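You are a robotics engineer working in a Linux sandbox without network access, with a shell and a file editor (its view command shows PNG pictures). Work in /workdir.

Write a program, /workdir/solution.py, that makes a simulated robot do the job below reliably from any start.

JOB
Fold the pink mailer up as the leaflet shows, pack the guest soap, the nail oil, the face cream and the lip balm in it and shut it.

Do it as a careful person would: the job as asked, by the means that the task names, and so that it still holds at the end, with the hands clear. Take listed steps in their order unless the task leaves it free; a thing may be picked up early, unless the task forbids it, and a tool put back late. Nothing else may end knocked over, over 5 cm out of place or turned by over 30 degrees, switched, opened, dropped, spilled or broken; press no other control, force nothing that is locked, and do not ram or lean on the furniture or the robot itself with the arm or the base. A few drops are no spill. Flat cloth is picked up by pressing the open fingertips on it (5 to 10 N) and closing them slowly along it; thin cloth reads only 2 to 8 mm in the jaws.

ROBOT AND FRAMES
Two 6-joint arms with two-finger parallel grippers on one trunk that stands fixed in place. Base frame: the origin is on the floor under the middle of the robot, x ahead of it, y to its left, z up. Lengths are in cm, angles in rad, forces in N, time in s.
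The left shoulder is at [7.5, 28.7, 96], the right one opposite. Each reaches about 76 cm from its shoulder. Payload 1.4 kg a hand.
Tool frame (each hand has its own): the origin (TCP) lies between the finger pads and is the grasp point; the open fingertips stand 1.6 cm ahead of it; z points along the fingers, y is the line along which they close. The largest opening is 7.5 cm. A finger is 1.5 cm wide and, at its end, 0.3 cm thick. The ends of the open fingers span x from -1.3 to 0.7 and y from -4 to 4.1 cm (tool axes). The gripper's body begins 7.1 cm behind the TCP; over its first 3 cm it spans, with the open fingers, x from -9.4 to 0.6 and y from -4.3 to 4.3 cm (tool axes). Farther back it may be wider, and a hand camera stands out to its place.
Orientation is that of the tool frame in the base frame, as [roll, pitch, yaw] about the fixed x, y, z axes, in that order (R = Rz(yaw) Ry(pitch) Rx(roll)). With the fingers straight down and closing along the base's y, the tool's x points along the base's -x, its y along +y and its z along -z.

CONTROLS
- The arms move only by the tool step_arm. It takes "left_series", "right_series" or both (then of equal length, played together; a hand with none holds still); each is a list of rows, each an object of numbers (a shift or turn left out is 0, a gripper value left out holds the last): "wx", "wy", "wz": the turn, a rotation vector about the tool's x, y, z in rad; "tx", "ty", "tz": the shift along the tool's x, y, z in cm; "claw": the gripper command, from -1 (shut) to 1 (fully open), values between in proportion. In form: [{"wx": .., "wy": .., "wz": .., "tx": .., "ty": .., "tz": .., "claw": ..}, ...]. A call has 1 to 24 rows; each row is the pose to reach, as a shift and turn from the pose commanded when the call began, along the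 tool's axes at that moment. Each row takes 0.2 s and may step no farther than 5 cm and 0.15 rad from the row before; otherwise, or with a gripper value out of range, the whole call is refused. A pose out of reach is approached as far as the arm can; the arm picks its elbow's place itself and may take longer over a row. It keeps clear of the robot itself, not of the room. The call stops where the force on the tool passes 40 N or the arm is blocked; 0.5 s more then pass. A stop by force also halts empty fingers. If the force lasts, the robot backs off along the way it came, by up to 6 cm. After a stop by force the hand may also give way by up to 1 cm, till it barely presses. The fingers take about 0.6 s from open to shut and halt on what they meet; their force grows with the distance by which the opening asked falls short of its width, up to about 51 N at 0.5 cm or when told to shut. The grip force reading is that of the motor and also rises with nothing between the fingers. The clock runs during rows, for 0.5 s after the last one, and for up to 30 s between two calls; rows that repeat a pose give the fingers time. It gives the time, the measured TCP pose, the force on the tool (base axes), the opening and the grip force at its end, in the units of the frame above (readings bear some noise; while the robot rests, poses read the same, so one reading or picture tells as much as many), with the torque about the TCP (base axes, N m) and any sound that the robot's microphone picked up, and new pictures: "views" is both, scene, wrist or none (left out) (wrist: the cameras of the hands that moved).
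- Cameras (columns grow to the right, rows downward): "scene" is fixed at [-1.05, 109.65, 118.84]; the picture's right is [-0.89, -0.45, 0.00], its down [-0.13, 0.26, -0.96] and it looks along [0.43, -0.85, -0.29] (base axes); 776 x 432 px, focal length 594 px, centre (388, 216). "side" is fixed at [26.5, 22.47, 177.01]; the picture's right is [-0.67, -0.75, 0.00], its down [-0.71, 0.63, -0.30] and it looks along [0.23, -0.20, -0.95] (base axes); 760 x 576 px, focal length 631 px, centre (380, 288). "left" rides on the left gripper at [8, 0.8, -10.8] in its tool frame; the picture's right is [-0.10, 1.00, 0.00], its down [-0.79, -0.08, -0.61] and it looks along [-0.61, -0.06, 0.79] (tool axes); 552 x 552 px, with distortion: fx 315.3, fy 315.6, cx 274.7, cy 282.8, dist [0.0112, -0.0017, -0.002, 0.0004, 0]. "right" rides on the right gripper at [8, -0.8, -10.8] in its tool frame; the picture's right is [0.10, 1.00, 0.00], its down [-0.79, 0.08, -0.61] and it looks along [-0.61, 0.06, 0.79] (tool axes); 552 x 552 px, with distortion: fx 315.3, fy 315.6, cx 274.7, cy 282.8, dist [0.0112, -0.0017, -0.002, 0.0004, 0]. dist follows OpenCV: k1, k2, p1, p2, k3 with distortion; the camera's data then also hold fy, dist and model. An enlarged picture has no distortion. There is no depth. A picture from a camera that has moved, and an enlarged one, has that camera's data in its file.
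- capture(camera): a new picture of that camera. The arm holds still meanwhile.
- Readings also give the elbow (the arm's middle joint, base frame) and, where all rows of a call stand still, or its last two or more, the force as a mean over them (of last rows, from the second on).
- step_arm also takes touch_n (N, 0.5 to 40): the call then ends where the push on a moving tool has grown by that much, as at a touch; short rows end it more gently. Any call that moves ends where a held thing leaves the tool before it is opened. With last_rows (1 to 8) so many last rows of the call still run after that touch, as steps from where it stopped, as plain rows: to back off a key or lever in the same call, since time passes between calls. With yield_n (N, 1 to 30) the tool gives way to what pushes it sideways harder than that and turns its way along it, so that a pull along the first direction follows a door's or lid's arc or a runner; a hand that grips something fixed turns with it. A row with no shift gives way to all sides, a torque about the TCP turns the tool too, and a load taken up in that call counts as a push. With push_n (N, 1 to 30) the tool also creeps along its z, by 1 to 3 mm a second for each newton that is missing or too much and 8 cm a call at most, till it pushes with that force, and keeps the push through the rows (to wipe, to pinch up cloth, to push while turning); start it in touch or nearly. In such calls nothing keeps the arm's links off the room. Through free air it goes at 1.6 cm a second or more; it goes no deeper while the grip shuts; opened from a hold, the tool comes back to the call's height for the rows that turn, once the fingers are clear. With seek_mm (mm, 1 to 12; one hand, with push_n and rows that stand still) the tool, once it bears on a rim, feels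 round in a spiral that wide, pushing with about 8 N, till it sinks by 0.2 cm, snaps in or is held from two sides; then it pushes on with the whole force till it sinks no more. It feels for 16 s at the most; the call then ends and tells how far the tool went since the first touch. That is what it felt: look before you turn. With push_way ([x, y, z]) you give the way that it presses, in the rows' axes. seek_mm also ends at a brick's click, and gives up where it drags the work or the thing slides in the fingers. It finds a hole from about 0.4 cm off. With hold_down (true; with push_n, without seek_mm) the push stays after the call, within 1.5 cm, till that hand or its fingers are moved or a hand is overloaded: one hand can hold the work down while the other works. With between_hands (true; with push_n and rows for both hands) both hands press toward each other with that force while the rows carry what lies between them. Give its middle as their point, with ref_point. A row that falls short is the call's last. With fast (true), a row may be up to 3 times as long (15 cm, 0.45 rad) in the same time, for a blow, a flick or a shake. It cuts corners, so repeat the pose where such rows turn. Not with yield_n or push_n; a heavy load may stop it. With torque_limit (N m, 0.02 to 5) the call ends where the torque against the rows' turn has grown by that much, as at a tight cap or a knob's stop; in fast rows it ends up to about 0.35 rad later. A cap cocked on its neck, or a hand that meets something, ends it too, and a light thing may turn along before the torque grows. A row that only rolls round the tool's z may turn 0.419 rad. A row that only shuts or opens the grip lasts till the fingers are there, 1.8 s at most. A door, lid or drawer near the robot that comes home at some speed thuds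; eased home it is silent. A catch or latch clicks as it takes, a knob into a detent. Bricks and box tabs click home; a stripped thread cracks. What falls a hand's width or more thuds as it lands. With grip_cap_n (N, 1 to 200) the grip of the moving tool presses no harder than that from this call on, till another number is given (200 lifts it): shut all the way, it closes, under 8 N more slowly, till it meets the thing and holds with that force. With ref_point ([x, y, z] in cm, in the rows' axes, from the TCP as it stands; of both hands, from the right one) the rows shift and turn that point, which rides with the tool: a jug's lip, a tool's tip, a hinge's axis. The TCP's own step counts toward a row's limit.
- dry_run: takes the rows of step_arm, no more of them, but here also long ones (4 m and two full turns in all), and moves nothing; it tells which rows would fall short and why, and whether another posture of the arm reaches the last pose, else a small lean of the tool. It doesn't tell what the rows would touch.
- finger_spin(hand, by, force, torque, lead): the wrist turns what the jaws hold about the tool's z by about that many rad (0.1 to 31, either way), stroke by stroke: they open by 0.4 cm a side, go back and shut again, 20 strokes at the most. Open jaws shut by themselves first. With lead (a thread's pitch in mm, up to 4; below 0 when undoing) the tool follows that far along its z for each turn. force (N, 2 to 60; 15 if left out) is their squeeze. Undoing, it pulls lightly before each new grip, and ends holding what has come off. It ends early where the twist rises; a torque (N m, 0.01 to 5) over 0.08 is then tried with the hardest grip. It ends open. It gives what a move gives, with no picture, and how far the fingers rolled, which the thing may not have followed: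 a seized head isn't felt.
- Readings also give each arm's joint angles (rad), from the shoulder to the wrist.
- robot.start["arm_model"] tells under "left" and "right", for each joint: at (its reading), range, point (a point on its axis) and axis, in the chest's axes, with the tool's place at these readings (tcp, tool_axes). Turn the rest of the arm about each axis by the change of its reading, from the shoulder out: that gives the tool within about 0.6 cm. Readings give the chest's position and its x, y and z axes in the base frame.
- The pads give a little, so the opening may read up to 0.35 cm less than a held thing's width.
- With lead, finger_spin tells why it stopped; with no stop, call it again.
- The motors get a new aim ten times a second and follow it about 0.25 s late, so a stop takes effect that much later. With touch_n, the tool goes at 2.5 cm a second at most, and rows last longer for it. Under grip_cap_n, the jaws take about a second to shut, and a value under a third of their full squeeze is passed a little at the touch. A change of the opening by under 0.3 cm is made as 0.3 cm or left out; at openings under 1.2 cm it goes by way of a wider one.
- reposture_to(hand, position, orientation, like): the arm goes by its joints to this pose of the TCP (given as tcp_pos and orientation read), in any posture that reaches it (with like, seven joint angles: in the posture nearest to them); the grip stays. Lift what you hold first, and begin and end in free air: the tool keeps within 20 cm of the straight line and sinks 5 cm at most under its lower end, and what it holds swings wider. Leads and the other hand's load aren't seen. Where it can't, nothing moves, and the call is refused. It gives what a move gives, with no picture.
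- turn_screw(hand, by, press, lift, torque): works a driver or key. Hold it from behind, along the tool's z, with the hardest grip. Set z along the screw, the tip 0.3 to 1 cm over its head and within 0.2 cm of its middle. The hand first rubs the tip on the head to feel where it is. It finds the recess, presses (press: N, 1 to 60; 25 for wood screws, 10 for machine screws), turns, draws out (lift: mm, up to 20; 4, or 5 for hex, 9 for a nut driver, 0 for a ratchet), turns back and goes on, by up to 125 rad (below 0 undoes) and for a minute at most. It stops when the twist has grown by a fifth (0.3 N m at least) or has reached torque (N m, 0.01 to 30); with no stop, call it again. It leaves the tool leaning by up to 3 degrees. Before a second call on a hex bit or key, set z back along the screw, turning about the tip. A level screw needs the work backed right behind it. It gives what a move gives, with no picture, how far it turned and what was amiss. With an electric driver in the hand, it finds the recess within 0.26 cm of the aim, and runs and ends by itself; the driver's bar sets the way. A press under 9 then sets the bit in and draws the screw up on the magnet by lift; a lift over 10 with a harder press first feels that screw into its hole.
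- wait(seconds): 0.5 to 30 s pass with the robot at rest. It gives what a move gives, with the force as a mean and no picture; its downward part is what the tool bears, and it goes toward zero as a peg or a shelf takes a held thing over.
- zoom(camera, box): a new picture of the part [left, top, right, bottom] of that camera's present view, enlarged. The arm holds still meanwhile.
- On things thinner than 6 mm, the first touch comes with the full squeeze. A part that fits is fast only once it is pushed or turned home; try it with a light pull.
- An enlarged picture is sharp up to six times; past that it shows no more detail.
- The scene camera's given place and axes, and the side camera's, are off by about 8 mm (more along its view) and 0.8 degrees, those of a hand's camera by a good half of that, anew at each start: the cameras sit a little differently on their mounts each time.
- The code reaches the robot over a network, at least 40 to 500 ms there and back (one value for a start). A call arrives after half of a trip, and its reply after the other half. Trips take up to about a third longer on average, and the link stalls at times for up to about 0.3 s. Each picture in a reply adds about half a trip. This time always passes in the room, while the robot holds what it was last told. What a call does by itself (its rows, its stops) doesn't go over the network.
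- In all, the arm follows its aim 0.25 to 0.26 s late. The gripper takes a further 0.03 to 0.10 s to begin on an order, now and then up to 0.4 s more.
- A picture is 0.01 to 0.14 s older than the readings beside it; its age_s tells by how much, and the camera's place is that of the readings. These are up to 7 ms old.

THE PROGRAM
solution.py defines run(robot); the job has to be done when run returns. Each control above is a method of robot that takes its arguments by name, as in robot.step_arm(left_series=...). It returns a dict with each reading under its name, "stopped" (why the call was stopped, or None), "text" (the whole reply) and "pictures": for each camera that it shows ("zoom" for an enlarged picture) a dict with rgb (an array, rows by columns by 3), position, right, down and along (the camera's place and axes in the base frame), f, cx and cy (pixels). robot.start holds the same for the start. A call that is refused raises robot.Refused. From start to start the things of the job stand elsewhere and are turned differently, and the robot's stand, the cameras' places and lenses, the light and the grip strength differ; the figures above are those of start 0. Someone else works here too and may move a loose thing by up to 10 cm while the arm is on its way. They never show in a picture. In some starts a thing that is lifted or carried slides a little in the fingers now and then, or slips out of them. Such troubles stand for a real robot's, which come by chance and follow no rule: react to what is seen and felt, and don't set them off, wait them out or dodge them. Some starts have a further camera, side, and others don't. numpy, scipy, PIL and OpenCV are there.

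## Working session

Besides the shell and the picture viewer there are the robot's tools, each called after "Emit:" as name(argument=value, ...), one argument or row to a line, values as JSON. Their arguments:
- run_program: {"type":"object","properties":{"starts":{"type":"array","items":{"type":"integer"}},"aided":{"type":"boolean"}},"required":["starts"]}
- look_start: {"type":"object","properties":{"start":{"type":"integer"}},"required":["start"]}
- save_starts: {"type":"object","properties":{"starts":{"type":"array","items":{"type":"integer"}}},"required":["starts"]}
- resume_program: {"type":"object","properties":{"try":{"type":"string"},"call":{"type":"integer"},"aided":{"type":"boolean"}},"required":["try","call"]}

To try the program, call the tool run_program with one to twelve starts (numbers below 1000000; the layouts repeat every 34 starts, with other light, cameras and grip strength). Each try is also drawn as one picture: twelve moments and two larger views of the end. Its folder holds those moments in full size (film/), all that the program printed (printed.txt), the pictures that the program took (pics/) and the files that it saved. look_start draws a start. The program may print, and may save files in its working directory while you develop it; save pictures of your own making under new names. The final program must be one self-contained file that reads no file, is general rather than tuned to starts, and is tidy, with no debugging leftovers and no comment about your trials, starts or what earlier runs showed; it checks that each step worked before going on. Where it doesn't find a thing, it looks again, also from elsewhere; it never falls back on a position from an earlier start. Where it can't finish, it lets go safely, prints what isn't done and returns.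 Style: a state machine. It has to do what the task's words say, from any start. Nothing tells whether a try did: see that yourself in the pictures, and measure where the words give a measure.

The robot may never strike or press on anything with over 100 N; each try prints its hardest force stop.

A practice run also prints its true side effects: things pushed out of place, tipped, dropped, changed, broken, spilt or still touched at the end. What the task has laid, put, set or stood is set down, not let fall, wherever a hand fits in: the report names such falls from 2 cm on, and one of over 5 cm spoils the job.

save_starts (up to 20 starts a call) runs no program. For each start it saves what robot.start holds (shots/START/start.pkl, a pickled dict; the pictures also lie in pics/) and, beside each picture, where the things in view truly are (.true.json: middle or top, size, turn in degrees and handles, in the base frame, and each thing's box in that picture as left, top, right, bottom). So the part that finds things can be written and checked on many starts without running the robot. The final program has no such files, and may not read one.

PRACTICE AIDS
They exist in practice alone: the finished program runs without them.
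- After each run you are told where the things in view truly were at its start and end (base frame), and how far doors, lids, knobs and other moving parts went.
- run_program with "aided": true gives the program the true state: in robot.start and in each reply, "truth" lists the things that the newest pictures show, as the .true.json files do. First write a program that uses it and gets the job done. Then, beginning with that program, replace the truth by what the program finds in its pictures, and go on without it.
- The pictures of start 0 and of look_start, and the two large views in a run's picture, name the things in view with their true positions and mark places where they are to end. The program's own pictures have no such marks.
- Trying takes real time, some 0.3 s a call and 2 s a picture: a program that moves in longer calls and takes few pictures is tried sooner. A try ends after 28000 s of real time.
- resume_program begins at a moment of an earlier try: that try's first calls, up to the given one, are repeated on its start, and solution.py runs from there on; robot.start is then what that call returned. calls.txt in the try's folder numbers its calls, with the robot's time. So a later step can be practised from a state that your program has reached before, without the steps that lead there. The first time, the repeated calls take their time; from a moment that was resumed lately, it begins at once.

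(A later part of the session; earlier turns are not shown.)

Emit:
run_program(
  starts=[44,48,19,20,21,46,51],
  aided=true,
)

```text
start 44: the program ran to its end; ended at 1621 s after 546 calls; force stops 0; side effects: none; picture: runs/062_start44/film.png
truly, at the start (base frame, cm): pink mailer middle [44.2, 32.2, 74.1], turned -66.0 degrees; guest soap middle [45.5, -12.7, 75.6], turned 3.0 degrees; pink mailer inside top [44.5, 32.3, 74.3], turned -66.0 degrees; nail oil middle [54.4, -22.3, 75.8], turned 3.0 degrees; face cream middle [54.2, -12.3, 75.9], turned 3.0 degrees; lip balm middle [45.7, -22.7, 75.4], turned 3.0 degrees; pink mailer right front ear middle [41.1, 18.3, 74.1], turned to -0.0 degrees (shut 90.0, open 0.0); pink mailer front wall middle [36.4, 28.7, 74.1], turned to 0.0 degrees (shut 90.0, open 0.0); pink mailer right outer wall middle [49.1, 20.9, 74.1], turned to -0.0 degrees (shut 90.0, open 0.0); pink mailer right wall top middle [50.4, 18.0, 74.1], turned to 0.0 degrees (shut 90.0, open 0.0); pink mailer left front ear middle [31.8, 39.3, 74.1], turned to -0.0 degrees (shut 90.0, open 0.0); pink mailer right inner wall middle [51.7, 15.1, 74.1], turned to 0.0 degrees (shut 90.0, open 0.0); gift goods board middle [49.9, -17.5, 74.3], turned 3.0 degrees; pink mailer right back ear middle [56.5, 25.0, 74.1], turned to 0.0 degrees (shut 90.0, open 0.0); pink mailer left outer wall middle [39.2, 43.4, 74.1], turned to -0.0 degrees (shut 90.0, open 0.0); pink mailer back wall middle [52.0, 35.6, 74.1], turned to -0.0 degrees (shut 90.0, open 0.0)
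truly, at the end (base frame, cm): pink mailer middle [38.4, 7.6, 74.1], turned -72.0 degrees; guest soap middle [40.4, 8.3, 75.3], turned 108.0 degrees; nail oil middle [36.3, 6.7, 75.5], turned 108.0 degrees; face cream middle [37.6, 13.2, 75.6], turned 65.0 degrees; pink mailer left wall top middle [35.5, 16.2, 79.9], turned to 94.5 degrees (shut 90.0, open 0.0); gift goods board middle [50.0, -17.5, 74.3], turned 3.0 degrees; pink mailer left outer wall middle [35.4, 16.5, 77.1], turned to 89.5 degrees (shut 90.0, open 0.0); pink mailer left front ear middle [32.5, 15.2, 77.0], turned to 89.5 degrees (shut 90.0, open 0.0); pink mailer left lid wing middle [35.8, 15.5, 77.6], turned to 88.9 degrees (shut 90.0, open 0.0); pink mailer left inner wall middle [35.7, 15.8, 77.0], turned to 84.8 degrees (shut 90.0, open 0.0); pink mailer left back ear middle [38.5, 17.2, 76.9], turned to 89.5 degrees (shut 90.0, open 0.0); pink mailer right wall top middle [41.2, -0.9, 79.9], turned to 92.7 degrees (shut 90.0, open 0.0)
truly, parts that move: pink mailer right front ear turns from 90 (shut) to 0 (open) degrees: -0 at the start, -1.3 to 142.6 on the way, 89.5 at the end; pink mailer front wall turns from 90 (shut) to 0 (open) degrees: 0 at the start, -2.3 to 135 on the way, 89.2 at the end; pink mailer right outer wall turns from 90 (shut) to 0 (open) degrees: -0 at the start, -0 to 90.5 on the way, 89.5 at the end; pink mailer right wall top turns from 90 (shut) to 0 (open) degrees: 0 at the start, 0 to 98.1 on the way, 92.7 at the end; pink mailer left front ear turns from 90 (shut) to 0 (open) degrees: -0 at the start, -1.3 to 146.1 on the way, 89.5 at the end; pink mailer right inner wall turns from 90 (shut) to 0 (open) degrees: 0 at the start, 0 to 122.8 on the way,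 86.5 at the end; pink mailer right back ear turns from 90 (shut) to 0 (open) degrees: 0 at the start, -1.3 to 139.3 on the way, 89.5 at the end; pink mailer left outer wall turns from 90 (shut) to 0 (open) degrees: -0 at the start, -0 to 90.4 on the way, 89.5 at the end
The mailer is folded, packed and shut.

start 48: the program ran to its end; ended at 1968 s after 636 calls; force stops 0; side effects: none; picture: runs/062_start48/film.png
truly, at the start (base frame, cm): pink mailer middle [45.2, 18.6, 74.2], turned -46.0 degrees; guest soap middle [31.6, -21.1, 75.6], turned 80.0 degrees; pink mailer inside top [45.5, 18.9, 74.3], turned -46.0 degrees; nail oil middle [42.9, -14.5, 75.8], turned 80.0 degrees; face cream middle [33.1, -12.6, 75.9], turned 80.0 degrees; lip balm middle [41.4, -23.1, 75.4], turned 80.0 degrees; pink mailer front wall middle [39.1, 12.7, 74.2], turned to 0.0 degrees (shut 90.0, open 0.0); pink mailer left front ear middle [31.2, 21.0, 74.2], turned to 0.0 degrees (shut 90.0, open 0.0); pink mailer left outer wall middle [36.7, 27.4, 74.2], turned to 0.0 degrees (shut 90.0, open 0.0); pink mailer left wall top middle [34.4, 29.7, 74.2], turned to 0.0 degrees (shut 90.0, open 0.0); pink mailer left inner wall middle [32.2, 32.0, 74.2], turned to 0.0 degrees (shut 90.0, open 0.0); pink mailer right front ear middle [47.1, 4.5, 74.2], turned to -0.0 degrees (shut 90.0, open 0.0); pink mailer back wall middle [51.4, 24.6, 74.2], turned to 0.3 degrees (shut 90.0, open 0.0); pink mailer left back ear middle [43.3, 32.7, 74.2], turned to -0.0 degrees (shut 90.0, open 0.0); gift goods board middle [37.2, -17.8, 74.3], turned 80.0 degrees; pink mailer right outer wall middle [53.7, 9.8, 74.2], turned to -0.0 degrees (shut 90.0, open 0.0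)
truly, at the end (base frame, cm): pink mailer middle [32.8, 6.9, 74.1], turned -55.0 degrees; guest soap middle [35.0, 7.7, 75.3], turned 117.0 degrees; nail oil middle [31.8, 6.2, 75.5], turned 121.0 degrees; face cream middle [37.0, 3.6, 75.6], turned 97.0 degrees; lip balm middle [30.7, 11.9, 75.1], turned 162.0 degrees; gift goods board middle [37.2, -17.8, 74.3], turned 80.0 degrees; pink mailer left wall top middle [27.6, 14.3, 79.9], turned to 93.8 degrees (shut 90.0, open 0.0); pink mailer left back ear middle [30.2, 16.1, 76.9], turned to 89.5 degrees (shut 90.0, open 0.0); pink mailer left outer wall middle [27.5, 14.6, 77.1], turned to 89.5 degrees (shut 90.0, open 0.0); pink mailer left lid wing middle [28.1, 13.7, 77.6], turned to 89.0 degrees (shut 90.0, open 0.0); pink mailer left inner wall middle [27.9, 14.0, 77.1], turned to 85.5 degrees (shut 90.0, open 0.0); pink mailer right wall top middle [37.9, -0.5, 79.9], turned to 93.0 degrees (shut 90.0, open 0.0); pink mailer right front ear middle [35.3, -2.3, 76.9], turned to 89.5 degrees (shut 90.0, open 0.0)
truly, parts that move: pink mailer front wall turns from 90 (shut) to 0 (open) degrees: 0 at the start, -1.6 to 135.5 on the way, 89.3 at the end; pink mailer left front ear turns from 90 (shut) to 0 (open) degrees: 0 at the start, -2.1 to 144.3 on the way, 89.5 at the end; pink mailer left outer wall turns from 90 (shut) to 0 (open) degrees: 0 at the start, 0 to 90.5 on the way, 89.5 at the end; pink mailer left wall top turns from 90 (shut) to 0 (open) degrees: 0 at the start, 0 to 94.7 on the way, 93.8 at the end; pink mailer left inner wall turns from 90 (shut) to 0 (open) degrees: 0 at the start, 0 to 120.2 on the way, 85.5 at the end; pink mailer right front ear turns from 90 (shut) to 0 (open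) degrees: -0 at the start, -2.1 to 144 on the way, 89.5 at the end; pink mailer back wall turns from 90 (shut) to 0 (open) degrees: 0.3 at the start, -0 to 91.3 on the way, 91 at the end; pink mailer left back ear turns from 90 (shut) to 0 (open) degrees: -0 at the start, -1.2 to 139.6 on the way, 89.5 at the end
The mailer is folded, packed and shut.

start 19: the program ran to its end; ended at 1702 s after 550 calls; force stops 0; side effects: none; picture: runs/062_start19/film.png
truly, at the start (base frame, cm): pink mailer middle [38.1, 25.3, 74.1], turned -101.0 degrees; guest soap middle [43.5, -22.6, 75.6], turned 123.0 degrees; pink mailer inside top [38.5, 25.2, 74.3], turned -101.0 degrees; nail oil middle [47.4, -10.1, 75.8], turned 123.0 degrees; face cream middle [38.8, -15.3, 75.9], turned 123.0 degrees; lip balm middle [52.1, -17.5, 75.4], turned 123.0 degrees; pink mailer right outer wall middle [35.7, 13.2, 74.1], turned to -0.0 degrees (shut 90.0, open 0.0); pink mailer right front ear middle [27.6, 15.6, 74.1], turned to -0.0 degrees (shut 90.0, open 0.0); pink mailer right wall top middle [35.1, 10.1, 74.1], turned to 0.0 degrees (shut 90.0, open 0.0); pink mailer front wall middle [29.7, 26.9, 74.1], turned to 0.0 degrees (shut 90.0, open 0.0); pink mailer right back ear middle [44.2, 12.4, 74.1], turned to 0.0 degrees (shut 90.0, open 0.0); pink mailer right inner wall middle [34.5, 6.9, 74.1], turned to 0.0 degrees (shut 90.0, open 0.0); pink mailer back wall middle [46.5, 23.6, 74.1], turned to -0.0 degrees (shut 90.0, open 0.0); pink mailer right lid wing middle [52.8, 11.8, 74.1], turned to 0.0 degrees (shut 90.0, open 0.0); pink mailer left outer wall middle [40.5, 37.3, 74.1], turned to -0.0 degrees (shut 90.0, open 0.0); pink mailer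 lid middle [54.7, 22.0, 74.1], turned to -0.0 degrees (shut 90.0, open 0.0)
truly, at the end (base frame, cm): pink mailer middle [35.8, 6.4, 74.1], turned -50.0 degrees; guest soap middle [37.3, 7.3, 75.3], turned 135.0 degrees; pink mailer inside top [36.1, 6.6, 74.3], turned -50.0 degrees; nail oil middle [34.3, 5.2, 75.5], turned 131.0 degrees; face cream middle [39.8, 2.4, 75.6], turned 89.0 degrees; lip balm middle [33.1, 11.3, 75.1], turned 165.0 degrees; gift goods board middle [45.5, -16.4, 74.3], turned 123.0 degrees; pink mailer left wall top middle [30.1, 13.3, 79.9], turned to 93.5 degrees (shut 90.0, open 0.0); pink mailer left back ear middle [32.5, 15.3, 76.9], turned to 89.5 degrees (shut 90.0, open 0.0); pink mailer left outer wall middle [29.9, 13.6, 77.1], turned to 89.5 degrees (shut 90.0, open 0.0); pink mailer left lid wing middle [30.6, 12.7, 77.6], turned to 88.9 degrees (shut 90.0, open 0.0); pink mailer right front ear middle [39.1, -2.6, 77.0], turned to 89.5 degrees (shut 90.0, open 0.0)
truly, parts that move: pink mailer right outer wall turns from 90 (shut) to 0 (open) degrees: -0 at the start, -0.4 to 90.5 on the way, 89.5 at the end; pink mailer right front ear turns from 90 (shut) to 0 (open) degrees: -0 at the start, -1.6 to 148.2 on the way, 89.5 at the end; pink mailer right wall top turns from 90 (shut) to 0 (open) degrees: 0 at the start, -0.1 to 98.1 on the way, 94.3 at the end; pink mailer front wall turns from 90 (shut) to 0 (open) degrees: 0 at the start, -2.9 to 135.6 on the way, 89.2 at the end; pink mailer right back ear turns from 90 (shut) to 0 (open) degrees: 0 at the start, -3.5 to 141.8 on the way, 89.5 at the end; pink mailer right inner wall turns from 90 (shut) to 0 (open) degrees: 0 at the start, 0 to 117.5 on the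 way, 85 at the end; pink mailer back wall turns from 90 (shut) to 0 (open) degrees: -0 at the start, -0 to 137 on the way, 91.3 at the end; pink mailer right lid wing turns from 90 (shut) to 0 (open) degrees: 0 at the start, 0 to 156.2 on the way, 92.7 at the end
The mailer is folded, packed and shut.

start 20: the program ran to its end; ended at 1987 s after 668 calls; force stops 0; side effects: none; picture: runs/062_start20/film.png
truly, at the start (base frame, cm): pink mailer middle [43.2, 31.1, 74.1], turned -92.0 degrees; guest soap middle [56.4, -8.7, 75.6], turned -173.0 degrees; pink mailer inside top [43.6, 31.1, 74.3], turned -92.0 degrees; nail oil middle [46.8, 0.2, 75.8], turned -173.0 degrees; face cream middle [47.7, -9.8, 75.9], turned -173.0 degrees; lip balm middle [55.4, 1.3, 75.4], turned -173.0 degrees; pink mailer front wall middle [34.6, 31.5, 74.1], turned to 0.0 degrees (shut 90.0, open 0.0); pink mailer right front ear middle [34.3, 20.0, 74.1], turned to -0.0 degrees (shut 90.0, open 0.0); pink mailer right outer wall middle [42.7, 18.9, 74.1], turned to -0.0 degrees (shut 90.0, open 0.0); pink mailer right wall top middle [42.5, 15.7, 74.1], turned to 0.0 degrees (shut 90.0, open 0.0); pink mailer back wall middle [51.7, 30.8, 74.1], turned to -0.0 degrees (shut 90.0, open 0.0); pink mailer left front ear middle [35.2, 42.9, 74.1], turned to -0.0 degrees (shut 90.0, open 0.0); pink mailer right back ear middle [51.1, 19.3, 74.1], turned to 0.0 degrees (shut 90.0, open 0.0); pink mailer left outer wall middle [43.6, 43.4, 74.1], turned to -0.0 degrees (shut 90.0, open 0.0); pink mailer right inner wall middle [42.4, 12.5, 74.1], turned to 0.0 degrees (shut 90.0, open 0.0); pink mailer left wall top middle [43.8, 46.6, 74.1], turned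 to 0.0 degrees (shut 90.0, open 0.0)
truly, at the end (base frame, cm): pink mailer middle [36.4, 16.6, 74.1], turned -50.0 degrees; guest soap middle [37.2, 17.5, 75.3], turned -51.0 degrees; pink mailer inside top [36.7, 16.8, 74.3], turned -50.0 degrees; nail oil middle [34.8, 15.1, 75.5], turned 129.0 degrees; face cream middle [40.8, 13.2, 75.6], turned -178.0 degrees; lip balm middle [33.9, 21.3, 75.1], turned -155.0 degrees; pink mailer left wall top middle [30.6, 23.5, 79.9], turned to 94.5 degrees (shut 90.0, open 0.0); pink mailer left back ear middle [33.0, 25.5, 76.9], turned to 89.5 degrees (shut 90.0, open 0.0); pink mailer left outer wall middle [30.4, 23.7, 77.1], turned to 89.6 degrees (shut 90.0, open 0.0); pink mailer left lid wing middle [31.2, 22.9, 77.6], turned to 90.8 degrees (shut 90.0, open 0.0); pink mailer left inner wall middle [30.8, 23.2, 77.0], turned to 84.8 degrees (shut 90.0, open 0.0); pink mailer left front ear middle [28.1, 21.4, 77.0], turned to 89.5 degrees (shut 90.0, open 0.0); pink mailer lid middle [36.4, 16.6, 79.7], turned to 91.1 degrees (shut 90.0, open 0.0); pink mailer back wall middle [40.7, 20.2, 77.1], turned to 91.3 degrees (shut 90.0, open 0.0); pink mailer tuck flap middle [32.2, 13.1, 76.9], turned to 88.5 degrees (shut 90.0, open 0.0); pink mailer front wall middle [32.0, 12.9, 77.0], turned to 89.1 degrees (shut 90.0, open 0.0)
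truly, parts that move: pink mailer front wall turns from 90 (shut) to 0 (open) degrees: 0 at the start, -1.2 to 137.1 on the way, 89.1 at the end; pink mailer right front ear turns from 90 (shut) to 0 (open) degrees: -0 at the start, -3.4 to 142.5 on the way, 89.5 at the end; pink mailer right outer wall turns from 90 (shut) to 0 (open) degrees: -0 at the start, -0 to 90.5 on the way, 89.5 at the end; pink mailer right wall top turns from 90 (shut) to 0 (open) degrees: 0 at the start, 0 to 98.2 on the way, 92.8 at the end; pink mailer back wall turns from 90 (shut) to 0 (open) degrees: -0 at the start, -0 to 91.3 on the way, 91.3 at the end; pink mailer left front ear turns from 90 (shut) to 0 (open) degrees: -0 at the start, -3.4 to 147.3 on the way, 89.5 at the end; pink mailer right back ear turns from 90 (shut) to 0 (open) degrees: 0 at the start, -1.4 to 142.6 on the way, 89.5 at the end; pink mailer left outer wall turns from 90 (shut) to 0 (open) degrees: -0 at the start, -0.1 to 90.4 on the way, 89.6 at the end
The mailer is folded, packed and shut.

start 21: the program ran to its end; ended at 1905 s after 627 calls; force stops 0; side effects: none; picture: runs/062_start21/film.png
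truly, at the start (base frame, cm): pink mailer middle [43.8, 25.7, 74.1], turned -85.0 degrees; guest soap middle [57.0, -16.2, 75.6], turned -143.0 degrees; pink mailer inside top [44.2, 25.7, 74.3], turned -85.0 degrees; nail oil middle [44.3, -13.2, 75.8], turned -143.0 degrees; face cream middle [50.1, -21.4, 75.9], turned -143.0 degrees; lip balm middle [51.3, -8.0, 75.4], turned -143.0 degrees; pink mailer right front ear middle [36.3, 13.6, 74.1], turned to -0.0 degrees (shut 90.0, open 0.0); pink mailer front wall middle [35.3, 25.0, 74.1], turned to 0.0 degrees (shut 90.0, open 0.0); pink mailer right outer wall middle [44.8, 13.5, 74.1], turned to -0.0 degrees (shut 90.0, open 0.0); pink mailer right wall top middle [45.0, 10.3, 74.1], turned to 0.0 degrees (shut 90.0, open 0.0); pink mailer right inner wall middle [45.3, 7.1, 74.1], turned to 0.0 degrees (shut 90.0, open 0.0); pink mailer right back ear middle [53.1, 15.0, 74.1], turned to 0.0 degrees (shut 90.0, open 0.0); pink mailer left front ear middle [34.5, 36.5, 74.1], turned to -0.0 degrees (shut 90.0, open 0.0); pink mailer back wall middle [52.3, 26.4, 74.1], turned to -0.0 degrees (shut 90.0, open 0.0); pink mailer left outer wall middle [42.8, 37.9, 74.1], turned to -0.0 degrees (shut 90.0, open 0.0); pink mailer left wall top middle [42.5, 41.2, 74.1], turned to 0.0 degrees (shut 90.0, open 0.0)
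truly, at the end (base frame, cm): pink mailer middle [36.9, 6.5, 74.1], turned -79.0 degrees; guest soap middle [38.7, 6.7, 75.3], turned -80.0 degrees; nail oil middle [34.9, 6.2, 75.5], turned -80.0 degrees; face cream middle [39.3, 1.7, 75.6], turned -16.0 degrees; lip balm middle [36.9, 12.5, 75.1], turned -95.0 degrees; pink mailer left wall top middle [35.2, 15.4, 79.9], turned to 94.5 degrees (shut 90.0, open 0.0); pink mailer left outer wall middle [35.1, 15.7, 77.1], turned to 89.5 degrees (shut 90.0, open 0.0); pink mailer left front ear middle [32.1, 14.7, 77.0], turned to 89.5 degrees (shut 90.0, open 0.0); pink mailer left lid wing middle [35.4, 14.6, 77.6], turned to 88.9 degrees (shut 90.0, open 0.0); pink mailer left inner wall middle [35.3, 15.0, 77.0], turned to 84.7 degrees (shut 90.0, open 0.0); pink mailer left back ear middle [38.3, 15.9, 76.9], turned to 89.5 degrees (shut 90.0, open 0.0); pink mailer right wall top middle [38.6, -2.4, 79.9], turned to 94.5 degrees (shut 90.0, open 0.0); gift goods board middle [50.7, -14.7, 74.3], turned -143.0 degrees; pink mailer right front ear middle [35.5, -3.0, 77.0], turned to 89.5 degrees (shut 90.0, open 0.0); pink mailer right outer wall middle [38.7, -2.7, 77.1], turned to 89.5 degrees (shut 90.0, open 0.0)
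truly, parts that move: pink mailer right front ear turns from 90 (shut) to 0 (open) degrees: -0 at the start, -1.9 to 147.2 on the way, 89.5 at the end; pink mailer front wall turns from 90 (shut) to 0 (open) degrees: 0 at the start, -1.9 to 135.9 on the way, 89.2 at the end; pink mailer right outer wall turns from 90 (shut) to 0 (open) degrees: -0 at the start, -0 to 90.5 on the way, 89.5 at the end; pink mailer right wall top turns from 90 (shut) to 0 (open) degrees: 0 at the start, 0 to 98.1 on the way, 94.5 at the end; pink mailer right inner wall turns from 90 (shut) to 0 (open) degrees: 0 at the start, -0.1 to 121.7 on the way, 84.8 at the end; pink mailer right back ear turns from 90 (shut) to 0 (open) degrees: 0 at the start, -4.3 to 139.7 on the way, 89.5 at the end; pink mailer left front ear turns from 90 (shut) to 0 (open) degrees: -0 at the start, -1.8 to 141.1 on the way, 89.5 at the end; pink mailer back wall turns from 90 (shut) to 0 (open) degrees: -0 at the start, -0 to 91.3 on the way, 91.2 at the end
The mailer is folded, packed and shut.

start 46: the program ran to its end; ended at 1407 s after 505 calls; force stops 0; side effects: none; picture: runs/062_start46/film.png
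truly, at the start (base frame, cm): pink mailer middle [42.7, 6.5, 74.1], turned -107.0 degrees; guest soap middle [44.8, -35.4, 75.6], turned -140.0 degrees; pink mailer inside top [43.0, 6.4, 74.3], turned -107.0 degrees; nail oil middle [31.9, -33.1, 75.8], turned -140.0 degrees; face cream middle [38.1, -41.0, 75.9], turned -140.0 degrees; lip balm middle [38.6, -27.5, 75.4], turned -140.0 degrees; pink mailer right front ear middle [31.2, -1.9, 74.1], turned to -0.0 degrees (shut 90.0, open 0.0); pink mailer front wall middle [34.5, 9.1, 74.1], turned to 0.0 degrees (shut 90.0, open 0.0); pink mailer right outer wall middle [39.0, -5.2, 74.1], turned to -0.0 degrees (shut 90.0, open 0.0); pink mailer right wall top middle [38.0, -8.2, 74.1], turned to 0.0 degrees (shut 90.0, open 0.0); pink mailer right inner wall middle [37.1, -11.3, 74.1], turned to 0.0 degrees (shut 90.0, open 0.0); gift goods board middle [38.4, -34.2, 74.3], turned -140.0 degrees; pink mailer left front ear middle [38.1, 20.0, 74.1], turned to -0.0 degrees (shut 90.0, open 0.0); pink mailer right back ear middle [47.2, -6.9, 74.1], turned to 0.0 degrees (shut 90.0, open 0.0); pink mailer back wall middle [50.8, 4.0, 74.1], turned to -0.0 degrees (shut 90.0, open 0.0); pink mailer left outer wall middle [46.3, 18.2, 74.1], turned to -0.0 degrees (shut 90.0, open 0.0)
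truly, at the end (base frame, cm): pink mailer middle [35.2, 2.8, 74.1], turned -66.0 degrees; guest soap middle [37.0, 3.4, 75.3], turned -64.0 degrees; nail oil middle [34.3, 1.9, 75.5], turned -65.0 degrees; face cream middle [38.4, -1.2, 75.6], turned -85.0 degrees; lip balm middle [33.5, 8.1, 75.1], turned -4.0 degrees; gift goods board middle [38.4, -34.2, 74.3], turned -140.0 degrees; pink mailer right wall top middle [38.9, -5.5, 79.9], turned to 92.7 degrees (shut 90.0, open 0.0); pink mailer right outer wall middle [39.0, -5.8, 77.1], turned to 89.5 degrees (shut 90.0, open 0.0); pink mailer right lid wing middle [38.6, -4.7, 77.6], turned to 88.9 degrees (shut 90.0, open 0.0); pink mailer right inner wall middle [38.7, -5.1, 77.1], turned to 86.6 degrees (shut 90.0, open 0.0); pink mailer left wall top middle [31.5, 11.0, 79.9], turned to 93.7 degrees (shut 90.0, open 0.0)
truly, parts that move: pink mailer right front ear turns from 90 (shut) to 0 (open) degrees: -0 at the start, -9.6 to 148.1 on the way, 89.5 at the end; pink mailer front wall turns from 90 (shut) to 0 (open) degrees: 0 at the start, -2.8 to 139.4 on the way, 89.1 at the end; pink mailer right outer wall turns from 90 (shut) to 0 (open) degrees: -0 at the start, -0 to 90.5 on the way, 89.5 at the end; pink mailer right wall top turns from 90 (shut) to 0 (open) degrees: 0 at the start, 0 to 98 on the way, 92.7 at the end; pink mailer right inner wall turns from 90 (shut) to 0 (open) degrees: 0 at the start, 0 to 122.5 on the way, 86.6 at the end; pink mailer left front ear turns from 90 (shut) to 0 (open) degrees: -0 at the start, -9.6 to 144.5 on the way, 89.5 at the end; pink mailer right back ear turns from 90 (shut) to 0 (open) degrees: 0 at the start, -0.7 to 140 on the way, 89.5 at the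 end; pink mailer back wall turns from 90 (shut) to 0 (open) degrees: -0 at the start, -0 to 91.3 on the way, 91.3 at the end
The mailer is folded, packed and shut.

start 51: the program ran to its end; ended at 1868 s after 561 calls; force stops 2, the hardest at 40 N; side effects: none; picture: runs/062_start51/film.png
truly, at the start (base frame, cm): pink mailer middle [36.2, 28.8, 74.1], turned -60.0 degrees; guest soap middle [44.3, -20.1, 75.6], turned 117.0 degrees; pink mailer inside top [36.6, 29.0, 74.3], turned -60.0 degrees; nail oil middle [49.3, -8.1, 75.8], turned 117.0 degrees; face cream middle [40.3, -12.4, 75.9], turned 117.0 degrees; lip balm middle [53.3, -15.8, 75.4], turned 117.0 degrees; pink mailer front wall middle [28.9, 24.6, 74.1], turned to 0.0 degrees (shut 90.0, open 0.0); pink mailer right front ear middle [34.7, 14.7, 74.1], turned to -0.0 degrees (shut 90.0, open 0.0); pink mailer right outer wall middle [42.4, 18.2, 74.1], turned to -0.0 degrees (shut 90.0, open 0.0); pink mailer right wall top middle [44.0, 15.4, 74.1], turned to 0.0 degrees (shut 90.0, open 0.0); pink mailer left front ear middle [23.2, 34.6, 74.1], turned to -0.0 degrees (shut 90.0, open 0.0); pink mailer back wall middle [43.7, 33.1, 74.1], turned to -0.0 degrees (shut 90.0, open 0.0); pink mailer right inner wall middle [45.6, 12.6, 74.1], turned to 0.0 degrees (shut 90.0, open 0.0); pink mailer left outer wall middle [30.1, 39.4, 74.1], turned to -0.0 degrees (shut 90.0, open 0.0); pink mailer right back ear middle [49.3, 23.1, 74.1], turned to 0.0 degrees (shut 90.0, open 0.0); pink mailer left wall top middle [28.5, 42.2, 74.1], turned to 0.0 degrees (shut 90.0, open 0.0)
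truly, at the end (base frame, cm): pink mailer middle [34.6, 20.4, 76.8], turned -69.0 degrees; guest soap middle [44.3, -20.1, 75.6], turned 117.0 degrees; pink mailer inside top [35.0, 20.5, 76.8], turned -69.0 degrees; nail oil middle [49.3, -8.1, 75.8], turned 117.0 degrees; face cream middle [40.3, -12.4, 75.9], turned 117.0 degrees; lip balm middle [53.3, -15.8, 75.4], turned 117.0 degrees; pink mailer left front ear middle [26.3, 29.5, 82.2], turned to -1.2 degrees (shut 90.0, open 0.0); pink mailer left inner wall middle [27.8, 37.8, 76.7], turned to 0.2 degrees (shut 90.0, open 0.0); pink mailer left wall top middle [29.0, 34.8, 76.7], turned to 0.4 degrees (shut 90.0, open 0.0); pink mailer left outer wall middle [30.2, 31.8, 76.8], turned to -1.8 degrees (shut 90.0, open 0.0); pink mailer left back ear middle [37.7, 33.9, 74.3], turned to 0.2 degrees (shut 90.0, open 0.0); pink mailer front wall middle [30.5, 18.8, 82.2], turned to 75.9 degrees (shut 90.0, open 0.0); pink mailer left lid wing middle [46.2, 35.9, 74.6], turned to 0.5 degrees (shut 90.0, open 0.0); gift goods board middle [46.8, -14.1, 74.3], turned 117.0 degrees; pink mailer back wall middle [42.0, 23.3, 74.2], turned to 26.5 degrees (shut 90.0, open 0.0)
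truly, parts that move: pink mailer front wall turns from 90 (shut) to 0 (open) degrees: 0 at the start, -0.1 to 136.6 on the way, 75.9 at the end; pink mailer right front ear turns from 90 (shut) to 0 (open) degrees: -0 at the start, -3.9 to 0.1 on the way, -1.2 at the end; pink mailer right outer wall turns from 90 (shut) to 0 (open) degrees: -0 at the start, -0.1 to 0.9 on the way, 0.8 at the end; pink mailer right wall top turns from 90 (shut) to 0 (open) degrees: 0 at the start, 0 to 0.3 on the way, 0.2 at the end; pink mailer left front ear turns from 90 (shut) to 0 (open) degrees: -0 at the start, -3.9 to 0.2 on the way, -1.2 at the end; pink mailer back wall turns from 90 (shut) to 0 (open) degrees: -0 at the start, -0 to 60.6 on the way, 26.5 at the end; pink mailer right inner wall turns from 90 (shut) to 0 (open) degrees: 0 at the start, 0 to 0.2 on the way, 0 at the end; pink mailer left outer wall turns from 90 (shut) to 0 (open) degrees: -0 at the start, -15.3 to 0.7 on the way, -1.8 at the end
Stopped at raise_back (the hands cannot get at the mailer): the mailer is not folded up; the guest soap is not packed; the nail oil is not packed; the face cream is not packed; the lip balm is not packed; the mailer is not shut.
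```

```bash
cd /workdir && python dev/sum.py 062 51 | cut -c1-260 | head -70
```

```text
== 062_start51
SURVEY 56 true (36.24 28.80 29.9) (36.24 28.80 29.9) est (36.85 28.64 29.7) misfit 67 views 19 / 24 spots 0 edge 24.8 board [ 48. -14.  74.]
turning_page drag > 67  (33 16 75) 
drag > 77  (33 11 89) 
[r-0.53 @77] {83 ] right hand out of reach, : ro} T:83 a move was cut short: out of reach; {84 ] right hand out of reach, : ro} > 91  
turning_page [r-0.61 @91] T:97 right lost card; > 103  
turning_page drag > 112  (35 12 95) 
[r-0.40 @112] T:118 right lost card; > 124  
turning_page [r-0.40 @124] T:130 a move was cut short: stopped in row 11 (left hand): force on tool passed its limit at 40 N (readings are from after stop); commanded pose is now measured one; > 137  
turning_page [r-0.81 @137] T:147 right missed card; > 153  
turning_page drag > 162  (36 10 105) 
[r-0.16 @162] T:172 right missed card; > 178  
turning_page [r-0.53 @178] T:187 a move was cut short: stopped in row 2 (left hand): force on tool passed its limit at 40 N (readings are from after stop); commanded pose is now measured one; > 195  back=7
turning_page [r-0.96 @195] > 217  back=28 front=58
front [r-0.26 @217] > 235  front=81 lid=4
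back carry > 260 n8 (37 21 18)  ERR front+5 (1.77 0.23 -3.4)
T:260 mailer is not to be seen; > 268 n4 (35 20 21) front=90 ro=12 ERR front+14 ro+11 (-0.63 -0.42 -0.1)
back T:268 hands cannot get at mailer; > 281 n6 front=100 ro=8 lbe=4 rfe=3 ERR front+24 back-25 ro+7 (-0.61 -0.35 -0.1)
back T:281 hands cannot get at mailer; > 298 n8  ERR front+24 back-25 ro+7 (-0.61 -0.35 -0.1)
> 314 n8 front=77 lid=3 lfe=5 ERR back-26 lfe+6 ro+5 (-0.48 -0.22 -0.1)
back T:314 hands cannot get at mailer; > 330 n8  ERR lfe+6 ro+5 (-0.62 -0.28 -0.2)
> 342 n6 front=102 rfe=0 ro=11 lt=3 li=4 lw=3 ERR front+26 lfe+9 ro+10 (-0.76 -0.21 0.0)
back T:342 hands cannot get at mailer; > 359 n8  ERR front+26 lfe+9 ro+10 (-0.76 -0.21 0.0)
> 367 n4 front=71 lt=0 li=0 ro=8 ERR front-5 lfe+10 ro+7 (-0.63 -0.26 -0.1)
back T:367 hands cannot get at mailer; > 379 n6 front=101 lfe=0 lw=0 ro=3 li=3 ERR front+25 (-0.52 -0.29 -0.1)
back T:379 hands cannot get at mailer; > 391 n6 front=106 lbe=0 li=6 ro=0 lo=-3 lt=5 lw=3 ERR front+30 li+6 (-0.68 -0.46 0.1)
back T:391 hands cannot get at mailer; > 395  front=101 lid=0 lo=0 lw=0 lfe=90 lbe=3 rfe=-3 ro=8 rt=3 ri=3 ERR front+25 lfe+91 li+5 ro+7 (-0.73 -0.34 -0.1)
back T:395 hands cannot get at mailer; > 411 n8 front=97 lfe=0 li=8 ro=14 rt=13 ri=11 lid=3 ERR front+22 lt+6 li+8 ro+13 rt+13 ri+11 (-0.76 -0.27 -0.1)
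back T:411 hands cannot get at mailer; > 427 n8  ERR front+22 lt+6 li+8 ro+13 rt+13 (-0.76 -0.27 -0.1)
> 435 n4 front=61 lbe=0 ro=5 rt=0 ri=0 lw=3 ERR front-15 back-26 lt+6 li+8 (-0.54 -0.23 -0.3)
back T:435 hands cannot get at mailer; > 439  front=101 lt=0 li=0 lo=19 ERR front+25 back-27 lo+21 (-0.49 -0.23 0.2)
back T:439 hands cannot get at mailer; > 443  front=89 lo=16 lw=0 rfe=0 ro=17 lfe=-3 ERR front+13 lo+18 ro+17 (-0.68 -0.28 -0.1)
back T:443 hands cannot get at mailer; > 455 n6 (37 21 21) front=108 lid=-3 lo=-5 ro=0 back=-5 tuck=101 rt=-3 ERR front+33 (1.95 0.88 0.0)
back T:455 hands cannot get at mailer; > 472 n8  ERR front+33 (1.95 0.88 0.0)
> 484 n6 (35 20 21) front=96 back=0 lid=3 tuck=0 lo=0 rt=10 ri=8 ERR front+20 back-25 rt+10 ri+8 (-0.42 -0.39 -0.2)
back T:484 hands cannot get at mailer; > 501 n8  ERR front+20 back-25 rt+10 ri+8 (-0.42 -0.39 -0.2)
> 517 n8 front=101 lbe=3 rfe=3 ERR front+26 rt+9 ri+7 (-0.61 -0.28 -0.2)
back T:517 hands cannot get at mailer; > 529 n6 (38 21 21) front=107 lid=-5 lfe=0 lbe=0 rfe=-3 rt=0 ri=0 back=-3 tuck=106 lo=-4 ERR front+31 back-29 (2.48 1.14 -0.1)
back T:529 hands cannot get at mailer; > 546 n8  ERR front+31 (2.34 1.08 -0.1)
> 558 n6 (35 20 21) front=99 back=0 lid=0 tuck=0 lo=5 rfe=0 rt=11 ri=9 ERR front+23 lo+7 rt+11 ri+9 (-0.63 -0.52 0.0)
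back T:558 hands cannot get at mailer; END 561 1867.7 clicks 0 cpu 1917 {'left': array([0
```

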